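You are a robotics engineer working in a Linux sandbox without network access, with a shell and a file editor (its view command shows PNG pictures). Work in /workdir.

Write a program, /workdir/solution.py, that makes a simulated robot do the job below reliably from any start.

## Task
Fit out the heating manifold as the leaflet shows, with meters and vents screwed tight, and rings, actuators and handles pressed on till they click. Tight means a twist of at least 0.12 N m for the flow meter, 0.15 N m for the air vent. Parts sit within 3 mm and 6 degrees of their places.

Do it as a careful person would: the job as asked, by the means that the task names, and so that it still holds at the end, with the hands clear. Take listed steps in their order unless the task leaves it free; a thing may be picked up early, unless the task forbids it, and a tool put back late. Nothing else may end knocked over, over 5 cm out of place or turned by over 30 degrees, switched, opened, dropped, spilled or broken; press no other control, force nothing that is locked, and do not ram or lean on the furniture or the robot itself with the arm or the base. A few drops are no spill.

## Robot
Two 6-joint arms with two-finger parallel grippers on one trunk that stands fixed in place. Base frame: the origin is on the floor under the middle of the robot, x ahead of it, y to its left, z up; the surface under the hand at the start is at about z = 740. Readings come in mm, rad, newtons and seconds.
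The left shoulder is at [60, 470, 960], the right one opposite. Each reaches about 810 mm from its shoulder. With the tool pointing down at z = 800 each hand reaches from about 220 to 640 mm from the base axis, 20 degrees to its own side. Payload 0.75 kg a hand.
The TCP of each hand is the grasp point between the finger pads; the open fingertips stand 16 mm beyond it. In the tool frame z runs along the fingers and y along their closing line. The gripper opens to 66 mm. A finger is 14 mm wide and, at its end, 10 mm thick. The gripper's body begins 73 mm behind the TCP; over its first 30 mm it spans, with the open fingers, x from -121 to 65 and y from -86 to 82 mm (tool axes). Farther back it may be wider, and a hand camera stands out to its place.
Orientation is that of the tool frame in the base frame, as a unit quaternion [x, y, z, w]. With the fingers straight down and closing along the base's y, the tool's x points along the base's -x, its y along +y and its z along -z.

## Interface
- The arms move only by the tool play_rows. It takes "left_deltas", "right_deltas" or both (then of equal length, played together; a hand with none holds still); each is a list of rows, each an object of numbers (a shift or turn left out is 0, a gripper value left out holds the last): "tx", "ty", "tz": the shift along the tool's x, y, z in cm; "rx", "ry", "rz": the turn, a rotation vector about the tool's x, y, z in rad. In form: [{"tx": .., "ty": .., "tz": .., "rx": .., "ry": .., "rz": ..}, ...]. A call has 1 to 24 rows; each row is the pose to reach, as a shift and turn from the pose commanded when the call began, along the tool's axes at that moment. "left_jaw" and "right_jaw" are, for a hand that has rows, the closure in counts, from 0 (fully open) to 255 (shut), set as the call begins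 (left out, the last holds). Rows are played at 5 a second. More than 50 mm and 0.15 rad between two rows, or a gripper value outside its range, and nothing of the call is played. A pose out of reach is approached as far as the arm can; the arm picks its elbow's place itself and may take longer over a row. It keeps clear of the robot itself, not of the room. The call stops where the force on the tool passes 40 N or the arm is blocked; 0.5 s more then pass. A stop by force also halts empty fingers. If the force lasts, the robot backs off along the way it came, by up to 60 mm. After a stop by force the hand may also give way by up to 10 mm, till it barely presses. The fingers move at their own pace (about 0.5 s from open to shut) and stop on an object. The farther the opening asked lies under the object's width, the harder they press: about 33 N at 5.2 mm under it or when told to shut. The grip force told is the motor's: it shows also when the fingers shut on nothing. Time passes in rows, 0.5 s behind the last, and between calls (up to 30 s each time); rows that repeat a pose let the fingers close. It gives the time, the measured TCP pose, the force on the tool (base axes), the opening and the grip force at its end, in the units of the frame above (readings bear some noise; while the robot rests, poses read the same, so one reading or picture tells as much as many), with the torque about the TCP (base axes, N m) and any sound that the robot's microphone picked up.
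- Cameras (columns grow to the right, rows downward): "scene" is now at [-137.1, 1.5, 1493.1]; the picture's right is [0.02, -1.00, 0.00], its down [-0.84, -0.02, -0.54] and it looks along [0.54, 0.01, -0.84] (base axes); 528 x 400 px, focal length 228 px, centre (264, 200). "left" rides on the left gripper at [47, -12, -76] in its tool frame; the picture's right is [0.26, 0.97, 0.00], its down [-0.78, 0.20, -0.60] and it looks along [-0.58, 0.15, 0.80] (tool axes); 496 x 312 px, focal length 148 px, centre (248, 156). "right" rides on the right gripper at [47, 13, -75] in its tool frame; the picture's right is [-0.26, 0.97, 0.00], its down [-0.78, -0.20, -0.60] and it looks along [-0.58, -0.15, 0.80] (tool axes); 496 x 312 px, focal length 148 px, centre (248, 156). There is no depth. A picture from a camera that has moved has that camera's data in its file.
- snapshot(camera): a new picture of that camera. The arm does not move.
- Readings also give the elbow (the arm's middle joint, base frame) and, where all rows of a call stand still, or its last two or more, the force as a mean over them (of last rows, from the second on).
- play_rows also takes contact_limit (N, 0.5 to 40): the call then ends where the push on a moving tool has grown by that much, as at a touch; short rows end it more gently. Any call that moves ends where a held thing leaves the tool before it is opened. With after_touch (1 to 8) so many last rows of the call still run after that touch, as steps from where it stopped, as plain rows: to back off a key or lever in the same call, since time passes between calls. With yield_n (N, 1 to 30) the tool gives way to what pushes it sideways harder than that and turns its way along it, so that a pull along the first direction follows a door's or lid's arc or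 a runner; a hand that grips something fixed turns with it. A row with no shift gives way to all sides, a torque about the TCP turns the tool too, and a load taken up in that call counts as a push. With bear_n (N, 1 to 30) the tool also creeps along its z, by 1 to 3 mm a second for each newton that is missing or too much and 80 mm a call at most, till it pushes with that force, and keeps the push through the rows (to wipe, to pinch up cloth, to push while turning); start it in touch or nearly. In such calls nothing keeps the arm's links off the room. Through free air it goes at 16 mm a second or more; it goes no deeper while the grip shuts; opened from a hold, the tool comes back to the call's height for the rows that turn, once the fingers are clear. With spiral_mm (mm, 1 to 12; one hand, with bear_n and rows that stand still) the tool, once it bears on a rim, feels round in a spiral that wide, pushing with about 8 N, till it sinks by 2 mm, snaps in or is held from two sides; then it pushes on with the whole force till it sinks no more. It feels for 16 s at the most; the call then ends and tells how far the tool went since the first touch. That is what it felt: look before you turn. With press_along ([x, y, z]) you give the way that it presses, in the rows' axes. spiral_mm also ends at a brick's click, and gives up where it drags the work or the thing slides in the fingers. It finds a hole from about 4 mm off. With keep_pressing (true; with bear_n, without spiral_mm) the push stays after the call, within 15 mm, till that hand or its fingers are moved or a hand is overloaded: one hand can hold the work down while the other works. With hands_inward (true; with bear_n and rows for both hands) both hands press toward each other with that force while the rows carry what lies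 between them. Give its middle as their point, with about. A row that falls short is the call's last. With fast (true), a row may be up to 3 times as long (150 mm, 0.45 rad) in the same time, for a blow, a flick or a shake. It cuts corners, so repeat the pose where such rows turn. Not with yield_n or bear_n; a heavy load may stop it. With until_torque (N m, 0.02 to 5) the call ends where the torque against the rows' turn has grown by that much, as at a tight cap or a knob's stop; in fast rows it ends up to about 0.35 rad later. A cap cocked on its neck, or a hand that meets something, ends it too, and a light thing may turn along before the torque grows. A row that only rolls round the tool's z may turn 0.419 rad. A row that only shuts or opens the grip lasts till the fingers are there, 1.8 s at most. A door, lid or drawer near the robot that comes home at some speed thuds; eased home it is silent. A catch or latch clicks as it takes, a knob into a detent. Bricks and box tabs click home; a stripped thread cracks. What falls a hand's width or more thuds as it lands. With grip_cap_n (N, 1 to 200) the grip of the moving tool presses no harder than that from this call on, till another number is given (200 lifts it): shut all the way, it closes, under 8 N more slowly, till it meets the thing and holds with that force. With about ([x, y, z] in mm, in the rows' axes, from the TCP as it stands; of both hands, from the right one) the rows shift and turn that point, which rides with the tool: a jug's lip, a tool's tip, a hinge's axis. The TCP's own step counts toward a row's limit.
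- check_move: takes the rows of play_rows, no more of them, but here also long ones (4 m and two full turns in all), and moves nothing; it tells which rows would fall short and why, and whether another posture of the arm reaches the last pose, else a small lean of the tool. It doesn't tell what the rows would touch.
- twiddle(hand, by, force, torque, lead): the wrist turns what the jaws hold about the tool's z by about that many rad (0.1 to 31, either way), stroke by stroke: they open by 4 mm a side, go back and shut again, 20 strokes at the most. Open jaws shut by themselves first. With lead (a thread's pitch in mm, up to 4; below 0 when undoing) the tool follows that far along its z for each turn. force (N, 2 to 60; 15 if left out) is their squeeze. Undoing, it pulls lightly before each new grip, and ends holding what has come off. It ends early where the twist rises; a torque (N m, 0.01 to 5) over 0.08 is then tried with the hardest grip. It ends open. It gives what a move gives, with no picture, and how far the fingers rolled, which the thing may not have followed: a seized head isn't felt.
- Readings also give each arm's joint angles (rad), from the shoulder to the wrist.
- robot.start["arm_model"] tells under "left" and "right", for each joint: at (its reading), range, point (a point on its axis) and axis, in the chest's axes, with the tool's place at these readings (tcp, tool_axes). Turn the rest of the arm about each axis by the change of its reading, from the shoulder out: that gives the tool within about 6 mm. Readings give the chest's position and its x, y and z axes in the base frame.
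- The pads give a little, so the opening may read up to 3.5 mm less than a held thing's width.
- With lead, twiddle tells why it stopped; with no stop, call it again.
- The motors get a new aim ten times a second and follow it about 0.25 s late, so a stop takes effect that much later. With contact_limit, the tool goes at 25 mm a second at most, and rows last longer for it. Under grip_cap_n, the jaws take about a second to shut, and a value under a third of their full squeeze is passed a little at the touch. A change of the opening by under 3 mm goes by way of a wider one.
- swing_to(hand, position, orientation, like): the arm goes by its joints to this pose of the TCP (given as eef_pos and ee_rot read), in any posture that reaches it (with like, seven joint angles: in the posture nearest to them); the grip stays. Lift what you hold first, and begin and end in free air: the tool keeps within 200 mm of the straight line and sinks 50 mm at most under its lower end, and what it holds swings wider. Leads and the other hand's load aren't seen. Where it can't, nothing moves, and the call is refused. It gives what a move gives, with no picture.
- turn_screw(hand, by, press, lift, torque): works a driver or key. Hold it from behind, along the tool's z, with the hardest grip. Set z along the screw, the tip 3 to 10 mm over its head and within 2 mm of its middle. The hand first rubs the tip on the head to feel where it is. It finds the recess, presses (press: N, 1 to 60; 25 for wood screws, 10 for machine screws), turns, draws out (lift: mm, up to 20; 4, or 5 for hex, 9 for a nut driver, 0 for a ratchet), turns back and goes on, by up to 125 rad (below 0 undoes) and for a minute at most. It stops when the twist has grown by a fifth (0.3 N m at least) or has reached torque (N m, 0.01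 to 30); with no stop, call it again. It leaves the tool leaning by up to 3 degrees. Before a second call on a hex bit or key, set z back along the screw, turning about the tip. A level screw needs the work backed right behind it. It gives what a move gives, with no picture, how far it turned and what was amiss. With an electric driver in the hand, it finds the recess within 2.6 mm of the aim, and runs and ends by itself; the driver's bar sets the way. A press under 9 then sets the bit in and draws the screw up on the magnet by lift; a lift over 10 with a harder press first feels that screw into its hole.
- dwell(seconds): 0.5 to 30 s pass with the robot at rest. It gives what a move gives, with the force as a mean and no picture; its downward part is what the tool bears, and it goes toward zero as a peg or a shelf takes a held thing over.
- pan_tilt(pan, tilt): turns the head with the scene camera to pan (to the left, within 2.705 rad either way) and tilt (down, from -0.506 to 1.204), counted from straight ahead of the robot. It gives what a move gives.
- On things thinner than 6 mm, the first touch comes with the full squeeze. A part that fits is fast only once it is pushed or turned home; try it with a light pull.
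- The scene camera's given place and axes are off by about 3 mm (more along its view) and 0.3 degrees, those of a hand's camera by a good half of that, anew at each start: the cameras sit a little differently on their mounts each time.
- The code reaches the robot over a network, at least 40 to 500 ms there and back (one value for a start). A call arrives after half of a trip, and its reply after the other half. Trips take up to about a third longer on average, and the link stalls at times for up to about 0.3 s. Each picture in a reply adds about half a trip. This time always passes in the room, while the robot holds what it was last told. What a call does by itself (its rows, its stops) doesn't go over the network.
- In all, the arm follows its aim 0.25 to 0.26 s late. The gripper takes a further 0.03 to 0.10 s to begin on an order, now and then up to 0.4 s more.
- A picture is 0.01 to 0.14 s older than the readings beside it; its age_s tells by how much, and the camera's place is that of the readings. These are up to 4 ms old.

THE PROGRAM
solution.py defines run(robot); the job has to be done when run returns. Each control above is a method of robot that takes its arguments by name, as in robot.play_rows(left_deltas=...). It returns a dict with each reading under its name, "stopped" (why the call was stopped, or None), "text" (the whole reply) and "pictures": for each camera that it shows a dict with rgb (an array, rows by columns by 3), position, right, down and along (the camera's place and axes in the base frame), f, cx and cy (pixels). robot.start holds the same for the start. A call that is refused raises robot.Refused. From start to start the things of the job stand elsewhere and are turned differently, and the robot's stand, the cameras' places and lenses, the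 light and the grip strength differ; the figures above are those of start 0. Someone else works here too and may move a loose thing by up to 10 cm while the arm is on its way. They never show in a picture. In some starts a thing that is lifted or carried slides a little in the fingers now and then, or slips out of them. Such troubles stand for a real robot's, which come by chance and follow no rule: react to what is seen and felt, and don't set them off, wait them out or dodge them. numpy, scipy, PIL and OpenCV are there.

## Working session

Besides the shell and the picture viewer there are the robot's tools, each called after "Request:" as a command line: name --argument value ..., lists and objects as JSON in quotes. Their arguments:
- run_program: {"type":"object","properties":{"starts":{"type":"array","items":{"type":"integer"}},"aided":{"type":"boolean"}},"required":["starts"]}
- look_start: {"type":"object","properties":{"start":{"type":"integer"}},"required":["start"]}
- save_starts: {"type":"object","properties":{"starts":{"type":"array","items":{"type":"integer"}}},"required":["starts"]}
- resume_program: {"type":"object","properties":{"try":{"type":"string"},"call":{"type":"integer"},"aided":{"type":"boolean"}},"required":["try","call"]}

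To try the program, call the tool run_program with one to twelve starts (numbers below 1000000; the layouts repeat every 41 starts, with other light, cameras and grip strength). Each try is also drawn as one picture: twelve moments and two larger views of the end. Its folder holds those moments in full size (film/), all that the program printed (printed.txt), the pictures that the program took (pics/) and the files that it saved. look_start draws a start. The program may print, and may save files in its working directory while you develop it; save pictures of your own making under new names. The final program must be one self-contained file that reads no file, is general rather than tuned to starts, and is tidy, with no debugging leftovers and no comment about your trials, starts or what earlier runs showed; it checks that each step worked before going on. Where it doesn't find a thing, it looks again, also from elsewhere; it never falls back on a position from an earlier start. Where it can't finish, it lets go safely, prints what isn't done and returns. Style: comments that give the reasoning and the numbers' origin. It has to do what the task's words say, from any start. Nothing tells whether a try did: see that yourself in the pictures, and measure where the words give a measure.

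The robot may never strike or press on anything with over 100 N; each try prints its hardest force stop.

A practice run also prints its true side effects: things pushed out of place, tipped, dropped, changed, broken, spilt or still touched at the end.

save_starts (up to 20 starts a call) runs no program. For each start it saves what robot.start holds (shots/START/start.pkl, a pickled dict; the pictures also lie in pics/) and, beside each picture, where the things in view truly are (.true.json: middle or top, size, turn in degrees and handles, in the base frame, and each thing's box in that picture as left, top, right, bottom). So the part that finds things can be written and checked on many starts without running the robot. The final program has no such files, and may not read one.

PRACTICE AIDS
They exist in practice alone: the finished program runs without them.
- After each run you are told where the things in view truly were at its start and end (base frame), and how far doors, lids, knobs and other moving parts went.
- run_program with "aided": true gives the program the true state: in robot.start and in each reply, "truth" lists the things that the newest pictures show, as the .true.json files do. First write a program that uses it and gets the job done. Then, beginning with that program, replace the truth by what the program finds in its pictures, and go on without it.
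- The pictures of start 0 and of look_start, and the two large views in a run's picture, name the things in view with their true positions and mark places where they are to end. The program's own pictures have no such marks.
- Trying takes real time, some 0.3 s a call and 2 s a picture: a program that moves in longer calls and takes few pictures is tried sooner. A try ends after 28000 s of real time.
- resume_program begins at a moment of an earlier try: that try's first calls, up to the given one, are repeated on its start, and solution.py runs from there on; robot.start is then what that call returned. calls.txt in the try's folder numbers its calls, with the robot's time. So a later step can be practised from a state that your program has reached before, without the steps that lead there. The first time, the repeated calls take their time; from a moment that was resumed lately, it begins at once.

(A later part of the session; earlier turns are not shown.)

```bash
cd /workdir; cat src/b_arm.py src/c_calib.py
```

```text
from a_base import *  # DEV

# ---------------------------------------------------------------- the arms

# Link lengths, read off robot.start["arm_model"].
UPPER_ARM = np.array([60.0, 0.0, 300.0])
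FOREARM = 300.0
WRIST_TO_TCP = 199.7
MOVING_JOINTS = [0, 1, 3, 4, 5, 6]     # the third of the seven readings is always 0
JOINT_LOW = np.array([-2.9, -1.7, 0.30, -2.9, -1.75, -3.02])      # a little inside the given ranges
JOINT_HIGH = np.array([2.9, 1.2, 3.0, 2.9, 2.15, 3.02])

# Measured with free moves all over the table: a joint ends SAG rad per N m of gravity torque past
# its command, and STICTION rad short of it in the direction in which it last moved.
SAG = np.array([0.0, 3.2, 2.5, 15.0, 12.0, 0.0]) * 1e-3
STICTION = np.array([3.3, 12.0, 8.0, 3.0, 2.0, 6.0]) * 1e-3

FULL_OPENING = 66.0
FINGER_TIP = 16.0                      # along the tool's z
PALM = -73.0

# Spread of an arm's unknowns from start to start: joint zeros (rad), tilt of its foot (rad),
# shift of its foot (mm), shift (mm) and turn (rad) of its camera on the mount.
CALIBRATION_SPREAD = np.array([0.02] * 3 + [0.035] * 3 + [0.01] * 2 + [1.5] * 3 + [1.5] * 3 + [0.004] * 3)


def finger_half_width(z):
    """A finger at the tool's z: 14 wide and 10 thick at its tip, and growing toward its root."""
    return np.minimum(7 + 0.36 * (FINGER_TIP - z), 29)


def finger_thickness(z):
    return np.clip(3 + 0.45 * (FINGER_TIP - z), 10, 28)


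def spin(axis, angles):
    """Rotation matrices about the y axis (1) or the z axis (2)."""
    c, s = np.cos(angles), np.sin(angles)
    i, j = (2, 0) if axis == 1 else (0, 1)
    r = np.zeros(np.shape(angles) + (3, 3))
    r[..., axis, axis], r[..., i, i], r[..., j, j], r[..., j, i], r[..., i, j] = 1, c, c, s, -s
    return r


class Kinematics:
    """One arm's geometry: as the robot reckons it ("nominal") and as it truly is."""

    def __init__(self, side, shoulder, mount):
        self.sign = 1.0 if side == "right" else -1.0     # the left arm's roll joints are mirrored
        self.shoulder = np.asarray(shoulder, float)
        self.mount = mount                               # the camera's given pose in the tool frame
        self.calibrate(np.zeros(len(CALIBRATION_SPREAD)))

    def calibrate(self, unknowns):
        self.unknowns = unknowns
        self.zeros = unknowns[:6]
        tilt = turn([*unknowns[6:8], 0])
        self.foot = pose(self.shoulder + unknowns[8:11] - tilt @ self.shoulder, tilt)
        self.true_mount = pose(self.mount[:3, 3] + unknowns[11:14], turn(unknowns[14:17]) @ self.mount[:3, :3])

    def links(self, q):
        """Nominal elbow, wrist and tool pose."""
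        q = np.asarray(q)
        upper = spin(2, self.sign * q[..., 0]) @ spin(1, q[..., 1])
        elbow = self.shoulder + upper @ UPPER_ARM
        fore = upper @ spin(1, q[..., 2])
        wrist = elbow + FOREARM * fore[..., 2]
        tool = fore @ spin(2, self.sign * q[..., 3]) @ spin(1, q[..., 4]) @ spin(2, self.sign * q[..., 5])
        return elbow, wrist, pose(wrist + WRIST_TO_TCP * tool[..., 2], tool)

    def nominal(self, q):
        return self.links(q)[2]

    def nominal_joints(self, t):
        """Joint angles (elbow up, wrist bent down) for nominal poses; NaN out of reach."""
        w = t[..., :3, 3] - WRIST_TO_TCP * t[..., :3, 2] - self.shoulder
        upper, crook = norm(UPPER_ARM), np.arctan2(UPPER_ARM[0], UPPER_ARM[2])
        cosine = (np.sum(w * w, -1) - upper ** 2 - FOREARM ** 2) / (2 * upper * FOREARM)
        bend = np.arccos(np.where(np.abs(cosine) <= 1, cosine, np.nan))
        waist = np.arctan2(w[..., 1], w[..., 0])
        shoulder = (np.arctan2(norm(w[..., :2]), w[..., 2]) - crook
                    - np.arctan2(FOREARM * np.sin(bend), upper + FOREARM * np.cos(bend)))
        m = np.swapaxes(spin(2, waist) @ spin(1, shoulder + bend + crook), -1, -2) @ t[..., :3, :3]
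        return np.stack([self.sign * waist, shoulder, bend + crook,
                         self.sign * np.arctan2(m[..., 1, 2], m[..., 0, 2]),
                         np.arccos(np.clip(m[..., 2, 2], -1, 1)),
                         self.sign * np.arctan2(m[..., 2, 1], -m[..., 2, 0])], -1)

    def true(self, q):
        """Where the tool truly is at these readings."""
        return self.foot @ self.nominal(q + self.zeros)

    def joints(self, t):
        """The readings at which the tool truly has these poses."""
        return self.nominal_joints(inverse(self.foot) @ t) - self.zeros

    def reaches(self, t):
        """Whether poses lie in the joints' ranges, away from the wrist's straight (singular) posture."""
        q = self.joints(t)
        return np.all((q >= JOINT_LOW) & (q <= JOINT_HIGH), -1) & (q[..., 4] > 0.25)

    def camera(self, q):
        """Where the hand's camera truly is at these readings."""
        return self.true(q) @ self.true_mount

    def sharpen(self, q, t, angle_spread=6e-4):
        """Joint readings are coarse (steps of 1.5 mrad); the nominal pose t read with them (to 0.1 mm) refines them."""
        poses = self.nominal(q + np.vstack([np.zeros(6), 1e-5 * np.eye(6)]))
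        misses = np.hstack([(poses[:, :3, 3] - t[:3, 3]) / 0.1, rotvec(poses[:, :3, :3] @ t[:3, :3].T) / angle_spread])
        slope = (misses[1:] - misses[0]) / 1e-5
        return q - np.linalg.solve(slope @ slope.T + np.eye(6) / 6e-4 ** 2, slope @ misses[0])

    def sag(self, q):
        """How far gravity pulls the joints past their commands (link masses of about 0.8, 0.5, 0.9 kg)."""
        elbow, wrist, tool = self.links(q)
        hand = wrist + 80 * tool[..., :3, 2]
        upper, fore = self.shoulder + 0.7 * (elbow - self.shoulder), elbow + 0.43 * (wrist - elbow)
        pitch = heading(self.sign * np.asarray(q)[..., 0] + np.pi / 2)
        roll = unit(wrist - elbow)

        def torque(axis, pivot, *masses):
            return sum(np.sum(np.cross(at - pivot, -9.81e-3 * kg * EZ) * axis, -1) for kg, at in masses)

        shoulder = torque(pitch, self.shoulder, (0.8, upper), (0.5, fore), (0.9, hand))
        return SAG * np.stack([0 * shoulder, shoulder, torque(pitch, elbow, (0.5, fore), (0.9, hand)),
                               torque(self.sign * roll, wrist, (0.9, hand)),
                               torque(unit(np.cross(roll, tool[..., :3, 2])), wrist, (0.9, hand)), 0 * shoulder], -1)


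def given_camera(picture):
    axes = np.array([picture["right"], picture["down"], picture["along"]]).T
    return pose(picture["position"], Rotation.from_matrix(axes).as_matrix())


def given_tool(reply, side):
    return pose(reply[side + "_eef_pos"], Rotation.from_quat(reply[side + "_ee_rot"]).as_matrix())


class View:
    """A hand camera's picture with the readings that place it."""

    def __init__(self, arm, picture):
        self.arm, self.opening, self.load = arm, arm.opening, arm.load
        self.rgb = np.asarray(picture["rgb"])
        self.f = picture["f"]
        self.centre = np.array([picture["cx"], picture["cy"]]) - 0.5     # pixel centres lie at whole numbers
        self.q = arm.sharpen(arm.q, given_camera(picture) @ inverse(arm.mount), 1e-4)
        self.place()

    def place(self):
        self.camera = self.arm.camera(self.q)
        self.tool = self.arm.true(self.q)
        self.eye = self.camera[:3, 3]

    def project(self, points):
        """Pixels and depths of points."""
        local = (np.asarray(points) - self.eye) @ self.camera[:3, :3]
        depth = local[..., 2]
        return local[..., :2] / np.maximum(depth, 1e-3)[..., None] * self.f + self.centre, depth

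    def rays(self, pixels):
        xy = (np.asarray(pixels) - self.centre) / self.f
        return unit(np.concatenate([xy, np.ones_like(xy[..., :1])], -1) @ self.camera[:3, :3].T)

    def shows(self, point, within):
        pixel, depth = self.project(point)
        return depth > 0 and norm(point - self.eye) < within and np.all(np.abs(pixel - self.centre) < self.centre - 5)

    def hides(self, point):
        """Whether a finger, or what the fingers hold, is in front of a point."""
        sight = apply(inverse(self.tool), self.eye + np.arange(20, 150, 5)[:, None] * unit(point - self.eye))
        x, y, z = np.abs(sight[:, 0]), np.abs(sight[:, 1]) - self.opening / 2, sight[:, 2]
        if np.any((z < FINGER_TIP + 3) & (x < finger_half_width(z) + 3) & (y > -3) & (y < finger_thickness(z) + 3)):
            return True
        return self.load is not None and self.load.kind.contains(apply(inverse(self.load.pose), sight), 3).any()


class Arm(Kinematics):
    """Moves one arm to true poses, making up for its sag and friction."""

    def __init__(self, robot, side):
        chest = np.array(robot.start["chest position"]).round()
        super().__init__(side, chest + robot.start["arm_model"][side]["point"][1],
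                         inverse(given_tool(robot.start, side)) @ given_camera(robot.start["pictures"][side]))
        self.robot, self.side = robot, side
        self.jaw, self.load, self.clicked = 0, None, False
        self.read(robot.start)
        self.forget_command()

    def read(self, reply):
        self.reply = reply
        self.listen(reply)
        self.opening = reply[self.side + "_width"]
        self.force = np.array(reply[self.side + "_ft_force"])
        self.moment = np.array(reply[self.side + "_moment"])
        self.q = self.sharpen(np.array(reply[self.side + "_joint angles"])[MOVING_JOINTS], given_tool(reply, self.side))
        return reply

    def listen(self, reply):
        self.clicked |= any(sound in reply["text"].partition("heard")[2] for sound in ("snap", "click"))

    @property
    def tool(self):
        return self.true(self.q)

    def forget_command(self):
        """After a stop the command is unknown; take the one that would hold the arm where it is."""
        self.command = self.q - self.sag(self.q)
        self.command_known = False

    def look(self):
        reply = self.robot.snapshot(camera=self.side)
        self.listen(reply)
        return View(self, reply["pictures"][self.side])

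    def restate_command(self):
        """Rows count from the last command, so an unknown one is first replaced by the only absolute order there is."""
        if self.command_known:
            return
        t = self.nominal(self.command)
        self.read(self.robot.swing_to(hand=self.side, position=t[:3, 3].tolist(),
                                      orientation=Rotation.from_matrix(t[:3, :3]).as_quat().tolist(),
                                      like=np.insert(self.command, 2, 0).tolist()))
        self.command_known = not self.reply["stopped"]

    def rows(self, commands, pace=0.13, **options):
        """Plays joint commands, in rows of at most 45 mm and pace rad; returns why it was stopped, or None."""
        commands = np.vstack([self.command, commands])
        distances, rotations = apart(self.nominal(commands[:-1]), self.nominal(commands[1:]))
        counts = np.maximum(distances / 45, rotations / pace).astype(int) + 1
        commands = np.vstack([np.linspace(a, b, count + 1)[1:] for a, b, count in zip(commands, commands[1:], counts)])
        per_call = min(24, int(3 / pace))     # a call's whole turn stays under half a turn
        for first in range(0, len(commands), per_call):
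            batch = commands[first:first + per_call]
            rows = [dict(zip(("tx", "ty", "tz", "rx", "ry", "rz"), (*(t[:3, 3] / 10).tolist(), *rotvec(t[:3, :3]).tolist())))
                    for t in inverse(self.nominal(self.command)) @ self.nominal(batch)]
            self.read(self.robot.play_rows(**{self.side + "_deltas": rows, self.side + "_jaw": self.jaw}, **options))
            self.command = batch[-1]
            if self.reply["stopped"] or "bear_n" in options:
                self.forget_command()
                break
        return self.reply["stopped"]

    def follow(self, path, **options):
        """Takes the joints through a path of readings; returns why it was stopped, or None."""
        self.restate_command()
        path = np.asarray(path)
        lead = STICTION * np.tanh(np.diff(np.vstack([self.q, path]), axis=0) / 0.001)
        commands = path - self.sag(path) + lead
        # The arm creeps on for most of a second; the last command is held, so that readings and pictures show it at rest.
        return self.rows(np.vstack([commands, commands[-1], commands[-1]]), **options)

    def line(self, goal, step=25.0):
        """Joint readings on the straight way to a pose, at most step mm and 0.1 rad apart."""
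        distance, rotation = apart(self.tool, goal)
        count = max(1, int(np.ceil(max(distance / step, rotation / 0.1))))
        path = self.joints(between(self.tool, goal, np.arange(1, count + 1) / count))
        if not np.all(np.abs(np.diff(np.vstack([self.q, path]), axis=0)) < 0.6):
            raise Trouble("a pose is out of reach")
        return path

    def move(self, goal, step=25.0, **options):
        return self.follow(self.line(goal, step), **options)

    def settle(self, goal, along, tolerance=0.6):
        """Nudges the sticking joints until the tool is this close to a line through the goal."""
        q, last = self.line(goal)[-1], np.zeros(6)
        self.restate_command()
        for _ in range(5):
            miss = self.tool[:3, 3] - goal[:3, 3]
            if norm(np.cross(miss, along)) < tolerance and abs(miss @ along) < 1.2 and apart(self.tool, goal)[1] < 0.012:
                return
            if norm(self.force) > 17:      # more than friction explains: it bears on something
                return
            # A joint that has to start or turn back needs a lead for its friction; one that fell short just some more.
            short = np.where(np.abs(q - self.q) > 0.0012, q - self.q, 0)
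            aim = np.where((short * last > 0) | (short == 0), self.command + 0.7 * short,
                           q - self.sag(q) + 0.9 * STICTION * np.sign(short))
            last = short
            if self.rows([aim] * 3):
                raise Trouble("a nudge was stopped: %s" % self.reply["stopped"])

    def roll(self, by, pace, **options):
        """Turns the tool about its z and leaves the other joints' commands alone; returns how far it went."""
        self.restate_command()
        before = self.q[5]
        self.rows(self.command + by * self.sign * np.eye(6)[5], pace, **options)
        return (self.q[5] - before) * self.sign

    def stay(self, count=1, **options):
        return self.rows(np.tile(self.command, (count, 1)), **options)

    def aim_jaws(self, opening):
        """Sets the opening that the fingers take during the next rows."""
        self.jaw = int(round(np.clip(255 * (1 - opening / FULL_OPENING), 0, 255)))

    def grip(self, opening):
        self.aim_jaws(opening)
        self.stay()
from b_arm import *  # DEV

# ---------------------------------------------------------------- calibration on the table's cloth
#
# The readings are off by some mm and degrees, anew at each start. The cloth is flat and mottled, so
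# two pictures of the same spot tell how far their cameras are off against each other. Some thousand
# such pairs fix each arm's joint zeros, foot and camera mount.

PLAN_CORNER = np.array([880.0, 700.0])     # far left corner of the plan view
PLAN_SHAPE = (480, 940)
PLAN_STEP = 1.5                            # mm a pixel
PATCH = 14                                 # half a patch's side, in plan pixels


def cloth_mask(rgb):
    """Pixels of the cloth, which stays green under any of the room's colour casts."""
    r, g, b = cv2.split(cv2.GaussianBlur(rgb.astype(np.float32), (0, 0), 0.8) + 1)
    green = (g > 1.08 * r) & (g < 2.4 * r) & (g > 0.95 * b) & (g < 1.8 * b) & (g > 30) & (g < 250)
    return cv2.erode(green.astype(np.uint8), np.ones((5, 5))).astype(np.float32)


def plan_points(cells):
    """Table points at (row, column) cells of the plan view."""
    xy = PLAN_CORNER - PLAN_STEP * np.asarray(cells)
    return np.concatenate([xy, np.full_like(xy[..., :1], TABLE_Z)], -1)


def cloth_plan(view):
    """The cloth's mottle as seen from straight above, and where the picture shows it."""
    points = plan_points(np.moveaxis(np.indices(PLAN_SHAPE), 0, -1))
    mask = cloth_mask(view.rgb)
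    light = np.log(view.rgb.sum(2, dtype=np.float32) + 3)
    plan = cv2.remap(np.dstack([light * mask, mask]), view.project(points)[0].astype(np.float32), None, cv2.INTER_CUBIC)
    # The mottle is 2 to 7 mm in size; shadows are coarser, the camera's grain is finer.
    fine, coarse = (cv2.GaussianBlur(plan, (0, 0), mm / PLAN_STEP) for mm in (2, 7))
    mottle = fine[..., 0] / np.maximum(fine[..., 1], 1e-3) - coarse[..., 0] / np.maximum(coarse[..., 1], 1e-3)
    seen = (plan[..., 1] > 0.95) & (norm(points[..., :2] - view.eye[:2]) < 1.6 * (view.eye[2] - TABLE_Z))
    return np.clip(mottle, -0.04, 0.04) * seen, cv2.blur(seen.astype(np.float32), (2 * PATCH + 1,) * 2)


def cloth_matches(views, search):
    """Rows of (view, other view, pixel, other pixel) that show the same spot of cloth."""
    plans = [cloth_plan(view) for view in views]
    reach, found = PATCH + search, []
    for i, (mottle, cover) in enumerate(plans):
        for r, c in np.argwhere(cover[reach:-reach:20, reach:-reach:20] > 0.8) * 20 + reach:
            patch = mottle[r - PATCH:r + PATCH + 1, c - PATCH:c + PATCH + 1]
            others = [j % len(views) for j in range(i + 1, i + len(views)) if plans[j % len(views)][1][r, c] > 0.6]
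            for j in others[::len(others) // 5 + 1]:
                score = cv2.matchTemplate(plans[j][0][r - reach:r + reach + 1, c - reach:c + reach + 1],
                                          patch, cv2.TM_CCORR_NORMED)
                _, best, _, (u, v) = cv2.minMaxLoc(score)
                if best > 0.55 and 0 < min(u, v) and max(u, v) < 2 * search:
                    cell = [r - search + v + peak_offset(score[v - 1:v + 2, u]),
                            c - search + u + peak_offset(score[v, u - 1:u + 2])]
                    found.append([i, j, *views[i].project(plan_points([r, c]))[0],
                                  *views[j].project(plan_points(cell))[0]])
    return np.array(found).reshape(-1, 6)


def peak_offset(three):
    """Where a parabola through three samples has its top."""
    return (three[2] - three[0]) / max(2 * (2 * three[1] - three[0] - three[2]), 1e-6)


def calibrate(arms, views):
    """Fits the arms' unknowns to the pictures; returns the number of agreeing pairs and their median miss."""
    size = len(CALIBRATION_SPREAD)
    q = np.array([v.q for v in views])
    owner = np.array([arms.index(v.arm) for v in views])
    x = np.concatenate([arm.unknowns / CALIBRATION_SPREAD for arm in arms])
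    for search, scales in ((32, (8.0, 2.0)), (8, (1.0,)), (4, (0.7,))):
        matches = cloth_matches(views, search)
        if len(matches) < 200:
            return 0, np.inf
        matches = matches[::len(matches) // 4000 + 1]
        index = matches[:, :2].astype(int)
        xy = (matches[:, 2:].reshape(-1, 2, 2) - views[0].centre) / np.array([v.f for v in views])[index][..., None]
        rays = np.concatenate([xy, np.ones_like(xy[..., :1])], -1)[..., None]

        def misses(x):
            cameras = np.empty((len(views), 4, 4))
            for k, arm in enumerate(arms):
                arm.calibrate(x[k * size:(k + 1) * size] * CALIBRATION_SPREAD)
                cameras[owner == k] = arm.camera(q[owner == k])
            eye, ray = cameras[index, :3, 3], (cameras[index, :3, :3] @ rays)[..., 0]
            spot = eye[..., :2] + ray[..., :2] * (TABLE_Z - eye[..., 2:]) / ray[..., 2:]
            return spot[:, 0] - spot[:, 1]

        for scale in np.repeat(scales, 3):
            # Reweighting sheds false matches. Pairs share their pictures' errors, so they count for
            # about a tenth of what their number would say.
            weight = 0.3 / scale / np.sqrt(1 + (norm(misses(x)) / scale) ** 2)[:, None] ** 2
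            x = least_squares(lambda x: np.concatenate([(misses(x) * weight).ravel(), x]), x, max_nfev=2).x
        miss = norm(misses(x))
        for view in views:
            view.place()
    return int(np.sum(miss < 2)), float(np.median(miss))


def cloth_edge(views):
    """The x at which the cloth, and so the table, begins."""
    points = plan_points(np.moveaxis(np.indices(PLAN_SHAPE), 0, -1)[:, 300:600:10])
    cloth = sum(cv2.remap(cloth_mask(view.rgb), view.project(points)[0].astype(np.float32), None, cv2.INTER_NEAREST)
                * (norm(points - view.eye) < 400) for view in views)
    covered = np.mean(cloth > 1, 1) > 0.4
    return points[np.flatnonzero(covered)[-1], 0, 0] if covered.any() else points[-1, 0, 0]
```

```bash
cd /workdir; cat src/h_work.py
```

```text
from g_plan import *  # DEV

# ---------------------------------------------------------------- handling a part

class Load:
    """A part between the fingers. They fix its y and keep its axis square to y; it may still slide and swivel."""

    def __init__(self, kind, held, width):
        self.kind, self.width = kind, width
        self.pose = self.gripped = held       # in the tool frame: as known now, and as expected from the grip
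        self.spreads = np.array([0.9, 0.9, 0.03])

    def moved(self, change):
        """The gripped pose after a slide along the tool's x and z and a swivel about its y."""
        return pose(self.gripped[:3, 3] + [change[0], 0, change[1]], turn(change[2] * EY) @ self.gripped[:3, :3])

    def observe(self, eyes, view):
        """Corrects the pose by a picture; returns whether that showed the part."""
        guesses = [view.tool @ t for t in (self.pose, self.moved([0, 8, 0]), self.moved([0, 0, 0.4]), self.moved([0, 0, -0.4]))]
        sightings = eyes.refine(view, [Sighting(self.kind.index, t[:3, 3], t[:3, 2], t[:3, 1]) for t in guesses], 3)
        s = sightings[0] if sightings[0].seen > 0.8 else max(sightings, key=lambda s: s.seen)
        if s.seen < 0.4:
            return False
        axes, expected = view.tool[:3, :3], view.tool @ self.gripped
        slides, swivel = axes[:, [0, 2]], np.cross(axes[:, 1], expected[:3, 2])
        axis = -s.axis if self.kind is RING and s.axis @ expected[:3, 2] < 0 else s.axis
        weight = np.zeros((3, 3))
        weight[:2, :2], weight[2, 2] = slides.T @ s.weight @ slides, swivel @ s.axis_weight @ swivel + 1e-3
        seen = np.append(np.linalg.solve(weight[:2, :2], slides.T @ s.weight @ (s.middle - expected[:3, 3])),
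                         np.arctan2(axis @ swivel, axis @ expected[:3, 2]))
        if misfit(seen, np.linalg.inv(np.linalg.inv(weight) + np.diag(self.spreads ** 2))) > 20:
            self.spreads = np.array([5.0, 5.0, 0.25])      # it has slid, so the picture knows better
        self.pose = self.moved(np.linalg.solve(weight + np.diag(self.spreads ** -2), weight @ seen))
        return True


class Hands:
    """The steps that the job is made of. Each checks its outcome and raises Trouble if that is wrong."""

    def __init__(self, robot):
        self.robot, self.scene = robot, Scene()
        self.arms = [Arm(robot, "left"), Arm(robot, "right")]
        self.planner = Planner(self.scene, self.arms)
        self.parked = set()
        self.last_seen = {}      # for each kind, where a part of it was last in a hand

    # -------- getting there

    def way_up(self, arm, q, heights):
        """Joint readings from q upward, 10 mm apart, and the index of the first from which the hand may travel."""
        poses = shifted(arm.true(q), np.arange(10, 260, 10)[:, None] * EZ)
        ups = arm.joints(poses)
        straight = np.cumprod(arm.reaches(poses) & (ups[:, 2] > 0.4) & (np.abs(ups - np.vstack([q, ups[:-1]])) < 0.3).all(1))
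        way = np.vstack([q, ups[straight > 0]])
        # Where the arm is too short to go on straight up, the shoulder lifts it as a whole.
        way = np.vstack([way, way[-1] - np.outer(0.016 * np.arange(1, 31), np.eye(6)[1])])
        free = heights.free_to_travel(arm.true(way), arm)
        return way, int(free.argmax()) if free.any() else len(way) - 1

    def travel(self, arm, goal, descend=True):
        """Goes up, over and (with descend) straight down to a pose; the other arm first makes way."""
        for other in self.arms:
            if other is not arm:
                self.park(other)
        self.parked.discard(arm)
        self.go_over(arm, goal, descend)

    def go_over(self, arm, goal, descend):
        if not arm.reaches(goal):
            raise Trouble("a pose is out of reach")
        heights = Heights(self.scene.solids())
        (up, i), (down, j) = (self.way_up(arm, q, heights) for q in (arm.q, arm.joints(goal)))
        for extra in range(0, 30, 2):
            rise, fall = up[:i + extra + 1], down[:j + extra + 1]
            over = np.linspace(rise[-1], fall[-1], 40)
            if heights.free_to_travel(arm.true(over), arm).all():
                break
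        else:
            raise Trouble("there is no free way")
        distances, rotations = apart(arm.true(over[:-1]), arm.true(over[1:]))
        over = np.linspace(over[0], over[-1], int(max(distances.max() / 32, rotations.max() / 0.1) * 39) + 2)
        # The top is held for a row, so that the lagging arm doesn't cut the corner on its way down.
        fall = fall if descend else fall[j:]
        stopped = arm.follow(np.vstack([rise[2::2], over, *([fall[-1], fall[:-1:2][::-1]] if len(fall) > 1 else [])]))
        self.feel_load(arm)
        if stopped:
            raise Trouble("the way was stopped: %s" % stopped)

    def park(self, arm):
        """High up in front of its own shoulder, an arm is clear of the other one and of everything on the table."""
        if arm not in self.parked:
            self.go_over(arm, pointing_down([330, arm.shoulder[1] * 1.06, 1060]), True)
            self.parked.add(arm)

    def hover(self, arm, goal):
        """Goes to where the hand's camera has a good view of what lies at the goal, and takes a picture."""
        backed = [shifted(goal, -back * goal[:3, 2]) for back in (70, 45, 20, 0)]
        self.travel(arm, next((t for t in backed if arm.reaches(t)), goal), descend=False)
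        return arm.look()

    def look_over(self, point, yaw=0.0, back=0.0, arm=None, search=True):
        """Takes in a picture of a point from above. With yaw 0 the camera looks away from the arm's shoulder."""
        arm = arm or min(self.arms, key=lambda arm: norm(arm.shoulder - point))
        outward = unit((point - arm.shoulder) * [1, 1, 0])
        yaw += np.arctan2(*outward[1::-1])
        # The camera looks 36 degrees past the fingers, so they hang before the point; if that is too far out, nearer in.
        poses = np.array([pointing_down([*(point - back * heading(yaw) - inward * outward)[:2], max(point[2] + 90, TABLE_Z + 135)],
                                        yaw, lean * outward) for inward in [*range(0, 200, 20), -40, -80] for lean in (0.0, 0.3)])
        poses = poses[arm.reaches(poses) & (Heights(self.scene.solids()).gap(apply(poses, BODY), 4) > -60)]
        if not len(poses):
            return None
        if not arm.load:
            arm.aim_jaws(FULL_OPENING)
        self.travel(arm, poses[0], descend=False)
        view = arm.look()
        self.scene.observe(view, search)
        return view

    def rise(self, arm):
        """Goes straight up till the hand is free to travel; returns why it was stopped, or None."""
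        way, top = self.way_up(arm, arm.q, Heights(self.scene.solids()))
        return arm.follow(way[np.r_[1:top:2, top]]) if top else None

    # -------- taking and leaving

    def feel_load(self, arm):
        if arm.load and arm.opening < 3:
            kind, arm.load = arm.load.kind, None
            self.last_seen[kind] = arm.tool[:3, 3] * [1, 1, 0] + TABLE_Z * EZ
            raise Trouble("the %s slipped out" % kind.name)

    def best_tool(self, arm, heights, frames, held, span, rise=60 * EZ):
        """Of the frames that a part may take, the one that suits the hand best, and the opening to work with."""
        tools = frames @ inverse(held)
        for eased in range(3):
            costs = self.planner.rate([arm], heights, tools, span, rise, eased)[0] + 0.1 * apart(tools, arm.tool)[1]
            best = costs.argmin()
            if np.isfinite(costs[best]):
                room = heights.room(tools[best:best + 1], span, eased)[0]
                return frames[best], min(span + 2 * heights.PLAY[room - 1], FULL_OPENING)
        raise Trouble("there is no room for the hand")

    def sight(self, thing, view):
        """Takes in a picture that has to show the thing."""
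        before = thing.sightings[-1]
        self.scene.observe(view)
        if thing.sightings[-1] is before or thing not in self.scene.things:
            thing.belief -= 1
            self.scene.tidy()
            raise Trouble("the %s isn't where it was" % thing.kind.name)

    def pick(self, plan):
        arm, thing, kind = plan.arm, plan.thing, plan.thing.kind
        grasp, held, width, span, _ = plan.grasp
        seat = self.scene.seat_around(thing)
        self.last_seen[kind] = thing.middle

        def choose(frames):
            if not len(frames):
                raise Trouble("the %s lies otherwise than it seemed" % kind.name)
            return self.best_tool(arm, Heights(self.scene.solids([thing], seat)), frames, inverse(grasp), span,
                                  self.planner.rise_from(seat) if seat else 60 * EZ)

        arm.aim_jaws(FULL_OPENING)
        view = self.hover(arm, plan.frame @ grasp)
        thing.doubt()
        self.sight(thing, view)
        frame, _ = choose(frames_of(kind, thing.pose))
        # A second look from just over the part: it is sharper, and someone may have moved the part meanwhile.
        tips = finger_points(frame @ grasp, width)[:, 2].min()
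        self.travel(arm, shifted(frame @ grasp, max(apply(frame, kind.points)[:, 2].max() + 8 - tips, 22) * EZ))
        self.sight(thing, arm.look())
        frames = frames_of(kind, thing.pose)
        frame, opening = choose(frames[apart(frames, frame)[1] < 0.45])
        goal = frame @ grasp
        # Should this fail, the next plan will rather try another way.
        self.planner.setbacks.append(goal)
        arm.aim_jaws(opening)
        arm.settle(shifted(goal, (arm.tool[2, 3] - goal[2, 3]) * EZ), EZ, 1.0)
        if arm.opening > opening + 2:
            arm.stay()
        stopped = arm.move(goal, 8)
        if not stopped:
            arm.settle(goal, EZ, 1.0)
        if stopped or arm.tool[2, 3] - goal[2, 3] > 3.5:
            raise Trouble("the fingers met something on their way to the %s" % kind.name)
        arm.grip(0)
        # The pads give by up to 3.5 mm, and a hexagon is 3.5 mm narrower over its flats.
        if not -5.5 < arm.opening - width < 2.5:
            closed = arm.opening
            arm.grip(opening)
            raise Trouble("the fingers closed to %.0f mm on the %s, not to %.0f" % (closed, kind.name, width))
        # Closing squares the part up with the pads; what remains of the hand's miss is a slide and a swivel.
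        load, missed = Load(kind, inverse(held), width), inverse(arm.tool) @ goal @ inverse(held)
        slide, swivel = missed[:3, 3] - load.pose[:3, 3], rotvec(missed[:3, :3] @ load.pose[:3, :3].T)[1]
        load.pose = load.gripped = load.moved([slide[0], slide[2], swivel])
        if thing.axis[2] < 0.999 or span != width:
            load.spreads = np.array([1.3, 1.3, 0.07])
        arm.load = load
        self.scene.forget(thing)
        self.lift(arm, seat)
        self.planner.setbacks.pop()

    def drag(self, plan):
        """The pads grip better than the table does, so a part under a pressing fingertip comes along."""
        arm, thing, planned = plan.arm, plan.thing, plan.thing.middle
        arm.aim_jaws(FULL_OPENING)
        self.travel(arm, shifted(plan.start, 25 * EZ))
        thing.doubt()
        self.sight(thing, arm.look())
        start = shifted(plan.start, thing.middle - planned)
        self.planner.setbacks.append(start)
        arm.grip(0)
        arm.move(shifted(start, 6 * EZ), 6)
        arm.settle(shifted(start, 6 * EZ), EZ, 1.0)
        path = arm.joints(shifted(start, np.r_[np.zeros(5), np.linspace(0, 1, 15)][:, None] * plan.shift + 2 * EZ))
        arm.follow(path, bear_n=3, press_along=(-start[2, :3]).tolist())
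        self.rise(arm)
        self.scene.forget(thing)
        self.look_over(thing.middle + plan.shift / 2)

    def lift(self, arm, seat):
        """Takes the load up, first drawing it out of a seat or from under the manifold if it lies there."""
        if seat:
            shifts = [(seat.entry + seat.guide + 10) * self.scene.seat_pose(seat)[:3, 2]]
        else:
            heights, points = Heights(self.scene.solids()), apply(arm.tool @ arm.load.pose, arm.load.kind.points)
            shifts = [reach * heading(azimuth) for reach in range(0, 70, 10) for azimuth in np.arange(12) * 30 * DEG]
            shift = next((s for s in shifts if heights.gap(points + s + 45 * EZ, 0) > 0 and self.planner.rate(
                [arm], heights, shifted(arm.tool, s + 15 * EZ)[None], arm.load.width, 45 * EZ, 1) < np.inf), 0 * EZ)
            shifts = [15 * EZ, shift + 15 * EZ] if shift.any() else [24 * EZ]
        stopped = any(arm.move(goal, 8) for goal in [shifted(arm.tool, s) for s in shifts]) or self.rise(arm)
        self.feel_load(arm)
        if stopped:
            raise Trouble("the lift was stopped: %s" % arm.reply["stopped"])

    def let_go(self, arm, opening):
        arm.restate_command()
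        arm.grip(opening)
        arm.load = None

    def set_down(self, arm, rest):
        load, kind = arm.load, arm.load.kind
        frame, _ = self.best_tool(arm, Heights(self.scene.solids()), frames_of(kind, rest), load.pose, load.width)
        view = self.hover(arm, frame @ inverse(load.pose))
        self.scene.observe(view)
        load.observe(self.scene.eyes, view)
        heights = Heights(self.scene.solids())
        if heights.gap(apply(rest, kind.points), 2) < -2:
            raise Trouble("the place for the %s is taken" % kind.name)
        frame, opening = self.best_tool(arm, heights, frames_of(kind, rest), load.pose, load.width)
        goal = frame @ inverse(load.pose)
        self.travel(arm, shifted(goal, 14 * EZ))
        # The soft arm turns 1.5 mm too many into a touch of 2 N or so.
        if not arm.move(shifted(goal, -1.5 * EZ), 4) and arm.tool[2, 3] > goal[2, 3] + 1.8:
            arm.settle(goal, EZ, 4.0)
        self.feel_load(arm)
        self.let_go(arm, opening + 4)
        self.scene.expect(kind, rest)
        self.last_seen[kind] = rest[:3, 3]
        self.rise(arm)

    def put_away(self, arm, avoid=None):
        """Sets the load down at the best place that its grip allows."""
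        load, kind, heights = arm.load, arm.load.kind, Heights(self.scene.solids())
        places = self.planner.resting_places(heights, kind, kind.rests, arm, avoid)
        # At worst it is let go just as it hangs under upright fingers, when these or it are nearly down.
        for cost, rest in places[::3]:
            hanging = pointing_down(0 * EZ, np.arctan2(*(rest[:3, 3] - arm.shoulder)[1::-1])) @ load.pose
            up = max(-apply(hanging, kind.points)[:, 2].min(), FINGER_TIP + 4) - kind.lowest(rest[:3, :3])
            places.append((cost + 8, shifted(hanging, rest[:3, 3] + up * EZ)))
        costs = [cost + self.planner.rate([arm], heights, frames_of(kind, rest) @ inverse(load.pose), load.width).min()
                 for cost, rest in places]
        if not np.isfinite(costs).any():
            raise Trouble("there is no place for the %s" % kind.name)
        self.set_down(arm, places[np.argmin(costs)][1])

    # -------- fitting

    def aim(self, arm, high):
        """Finds the manifold and the load anew in a picture; from high up, the hand looks on till the manifold is sure."""
        view = arm.look()
        self.scene.observe(view, search=False)
        if arm.load:
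            arm.load.observe(self.scene.eyes, view)
        for yaw in (0.0, 1.0, -1.0, 2.0) * high:
            if self.scene.manifold.missed == 0 and self.scene.manifold.agreeing >= 2:
                return
            self.look_over(apply(self.scene.manifold.pose, [[-90, 0, 100]])[0], yaw, 60, arm, search=False)
        if high:
            raise Trouble("the manifold isn't where it was")

    def fit(self, arm, seat):
        scene, load, mouth = self.scene, arm.load, seat.entry + seat.guide

        def goal(out):
            """The tool pose at which the part is this far out of its place."""
            return shifted(scene.manifold.pose @ local, out * axis) @ inverse(load.pose)

        def remaining():
            return (arm.tool @ load.pose - scene.seat_pose(seat))[:3, 3] @ axis

        scene.manifold.doubt(1.0)
        for high in (True, False):
            frame, opening = self.best_tool(arm, Heights(scene.solids(bare=seat)), frames_of(seat.kind, scene.seat_pose(seat)),
                                            load.pose, load.width, self.planner.rise_from(seat))
            local, axis = inverse(scene.manifold.pose) @ frame, frame[:3, 2] * np.sign(frame[:3, 2] @ scene.seat_pose(seat)[:3, 2])
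            self.travel(arm, goal(mouth + 12 + 6 * high), descend=not high)
            self.aim(arm, high)
        arm.move(goal(mouth + 5), 4)
        arm.settle(goal(mouth + 5), axis)
        arm.clicked = False
        self.trace("over", arm, remaining())  # DEV
        # 6 mm too far on a rim are under 10 N on the soft arm, so the way in is tried in such stages.
        for out in sorted({max(out, seat.thread) for out in (mouth - 6, seat.entry - 6, 0)}, reverse=True):
            arm.move(goal(out), 6 if out > seat.entry - 7 and remaining() < mouth else 3)
            self.feel_load(arm)
            self.trace("stage %d" % out, arm, remaining())  # DEV
            if remaining() > out + 3:
                break
        # An upright part that is well into its hole drops the rest of the way; the others have to be pushed home.
        drops = not seat.clicks and seat.kind is not CAP
        near = seat.thread + (0.4 * (seat.entry - seat.thread) if drops else 2.5)
        push = dict(press_along=(-axis @ arm.tool[:3, :3]).tolist())
        if remaining() > near and not arm.clicked:
            arm.stay(2, bear_n=12, spiral_mm=4.5, **push)
            self.trace("spiral", arm, remaining())  # DEV
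        for force in (14, 20, 26) if seat.clicks else () if drops else (8,):
            if not arm.clicked and remaining() < 6:
                arm.stay(6, bear_n=force, **push)
                self.trace("push %d" % force, arm, remaining())  # DEV
        scene.manifold.doubt(1.5)
        self.feel_load(arm)
        if not (arm.clicked if seat.clicks else remaining() < near + 0.5):
            short = remaining()
            self.planner.setbacks.append(goal(0))
            arm.move(goal(mouth + 10), 6)
            load.spreads = np.maximum(load.spreads, [2.0, 2.0, 0.08])
            raise Trouble("the %s stuck %.0f mm short" % (seat.name, short))
        self.let_go(arm, opening)
        seat.filled, seat.done = True, seat.clicks
        self.rise(arm)

    def inspect(self, seat):
        """Makes sure by pictures that a part sits in its place; if it doesn't, it counts as loose again."""
        scene, sightings = self.scene, []
        allowed = 2.6 + 1.6 * seat.thread * (seat.turned < 2 * np.pi)
        for yaw in (0.0, 1.3, -1.3, 2.2):
            view = self.look_over(scene.seat_pose(seat)[:3, 3], yaw, 70, search=False)
            t = scene.seat_pose(seat)
            axis = t[:3, 2]
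            guesses = [Sighting(seat.kind.index, t[:3, 3] + out * axis, axis, t[:3, 1]) for out in (0, 7)]
            s = max(scene.eyes.refine(view, guesses, 3), key=lambda s: s.seen) if view else guesses[0]
            # Where on the seat's axis the part is seen, if it is on that axis.
            out = axis @ s.weight @ (s.middle - t[:3, 3]) / misfit(axis, s.weight)
            self.trace("inspect seen %.2f out %.1f sd %.1f off %.1f tilt %.0f" % (s.seen, out, misfit(axis, s.weight) ** -0.5, misfit(s.middle - t[:3, 3] - out * axis, loosened(s.weight, 1.0)), angle(s.axis, axis) / DEG), seat)  # DEV
            if s.seen > 0.5 and misfit(s.middle - t[:3, 3] - out * axis, loosened(s.weight, 1.0)) < 12 and angle(s.axis, axis) < 0.3:
                sightings.append((out, misfit(axis, s.weight)))
                outs, weights = np.transpose(sightings)
                if np.average(outs, weights=weights) + (yaw < 2) * weights.sum() ** -0.5 < allowed:
                    return
        seat.filled = seat.done = False
        seat.turned, self.last_seen[seat.kind] = 0.0, t[:3, 3]
        scene.expect(seat.kind, t)
        raise Trouble("the %s doesn't sit in its place" % seat.name)

    def stroke_range(self, heights, arm, tool, width):
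        """The joints for the start of the longest clockwise roll that has room, and that roll's length."""
        q = np.tile(arm.joints(tool), (109, 1))
        q[:, 5] = arm.sign * np.linspace(-2.7, 2.7, 109)
        room = heights.room(arm.true(q), width)
        for least in (3, 2, 1):
            # For each roll, how many more follow it without a break.
            runs = np.array([np.cumprod(room[i:i + 55] >= least).sum() for i in range(len(q))])
            if runs.max() > (30 if least > 1 else 8):
                break
        else:
            raise Trouble("there is no room to turn")
        return q[runs.argmax()], 0.05 * (runs.max() - 1)

    def tighten(self, seat):
        """Screws a part down by strokes of the wrist, with the fingers straight over its top."""
        scene, kind = self.scene, seat.kind
        # The width held and the TCP's height over the foot. A meter is held just over its hexagon,
        # since a weak grip slips on its thin tube at little more than the twist that is asked for.
        width, hold = (19.5, 43) if kind is METER else (30.4, 59)

        def grip_point():
            return scene.seat_pose(seat)[:3, 3] + (hold - kind.length / 2) * EZ

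        arm = min(self.arms, key=lambda arm: norm(arm.shoulder - grip_point()))
        q, stroke = self.stroke_range(Heights(scene.solids(bare=seat)), arm, pointing_down(grip_point()), width)
        arm.aim_jaws(FULL_OPENING)
        self.travel(arm, arm.true(q), descend=False)
        self.aim(arm, False)
        goal = pose(grip_point(), arm.true(q)[:3, :3])
        above = shifted(goal, (kind.length + seat.thread + 3 + FINGER_TIP - hold) * EZ)
        arm.grip(width + 8)
        arm.move(above)
        arm.settle(above, EZ, 1.0)
        if not arm.move(goal, 8):
            arm.settle(goal, EZ)
        # The wrist's own friction shows in the torque; the readings while the part is loose tell how much.
        loose, snug, limit = [0.06], [], seat.turned + 4.5 * 2 * np.pi

        def tight():
            """Readings scatter by 0.03 N m, so one has to be far over the mark, a few well over it, or many just over it."""
            return any(len(snug) >= least and np.mean(snug[-count:]) > factor * seat.torque
                       for least, count, factor in ((2, 1, 2.3), (4, 3, 1.6), (12, 8, 1.1)))

        while not tight() and seat.turned < limit and len(snug) < 20:
            arm.grip(0)
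            if abs(arm.opening - width) > 4.5:
                arm.grip(width + 8)
                raise Trouble("the fingers missed the %s" % seat.name)
            left = stroke
            while not tight() and left > 0.05:
                # The thread has three turns; then the twist rises within half a rad, so that bit goes in short steps.
                if snug:
                    went = arm.roll(min(0.12, left), 0.13)
                else:
                    went = arm.roll(left, 0.3 if seat.turned + left < 17 else 0.12, until_torque=seat.torque)
                twist = arm.moment[2] - np.median(loose)
                if arm.reply["stopped"] or twist > 0.6 * seat.torque:
                    snug.append(max(twist, 0))
                elif len(snug) < 3 or max(twist, *snug[-2:]) < 0.6 * seat.torque:
                    loose, snug = loose + [arm.moment[2]], []
                else:
                    snug.append(twist)
                # Fingers that slip for long work their way off the part, so they take it anew after 0.6 rad.
                seat.turned, left = seat.turned + went, min(left - max(went, 0.05), 0.6 if snug else np.inf)
                note("twist", round(seat.turned, 2), round(arm.moment[2], 3), arm.reply["stopped"] and "STOP", arm.reply[arm.side + "_finger_force"], arm.robot.yaw(kind, arm))  # DEV
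            self.let_go(arm, width + 8)
            if not tight():
                arm.roll((q[5] - arm.q[5]) * arm.sign, 0.4)
        scene.manifold.doubt(1.5)
        self.rise(arm)
        if not tight():
            raise Trouble("the %s doesn't get tight" % seat.name)
        if seat.turned < 16:      # too early for three turns: it may be cocked
            self.inspect(seat)

    def trace(self, *words):  # DEV
        pass  # DEV
```

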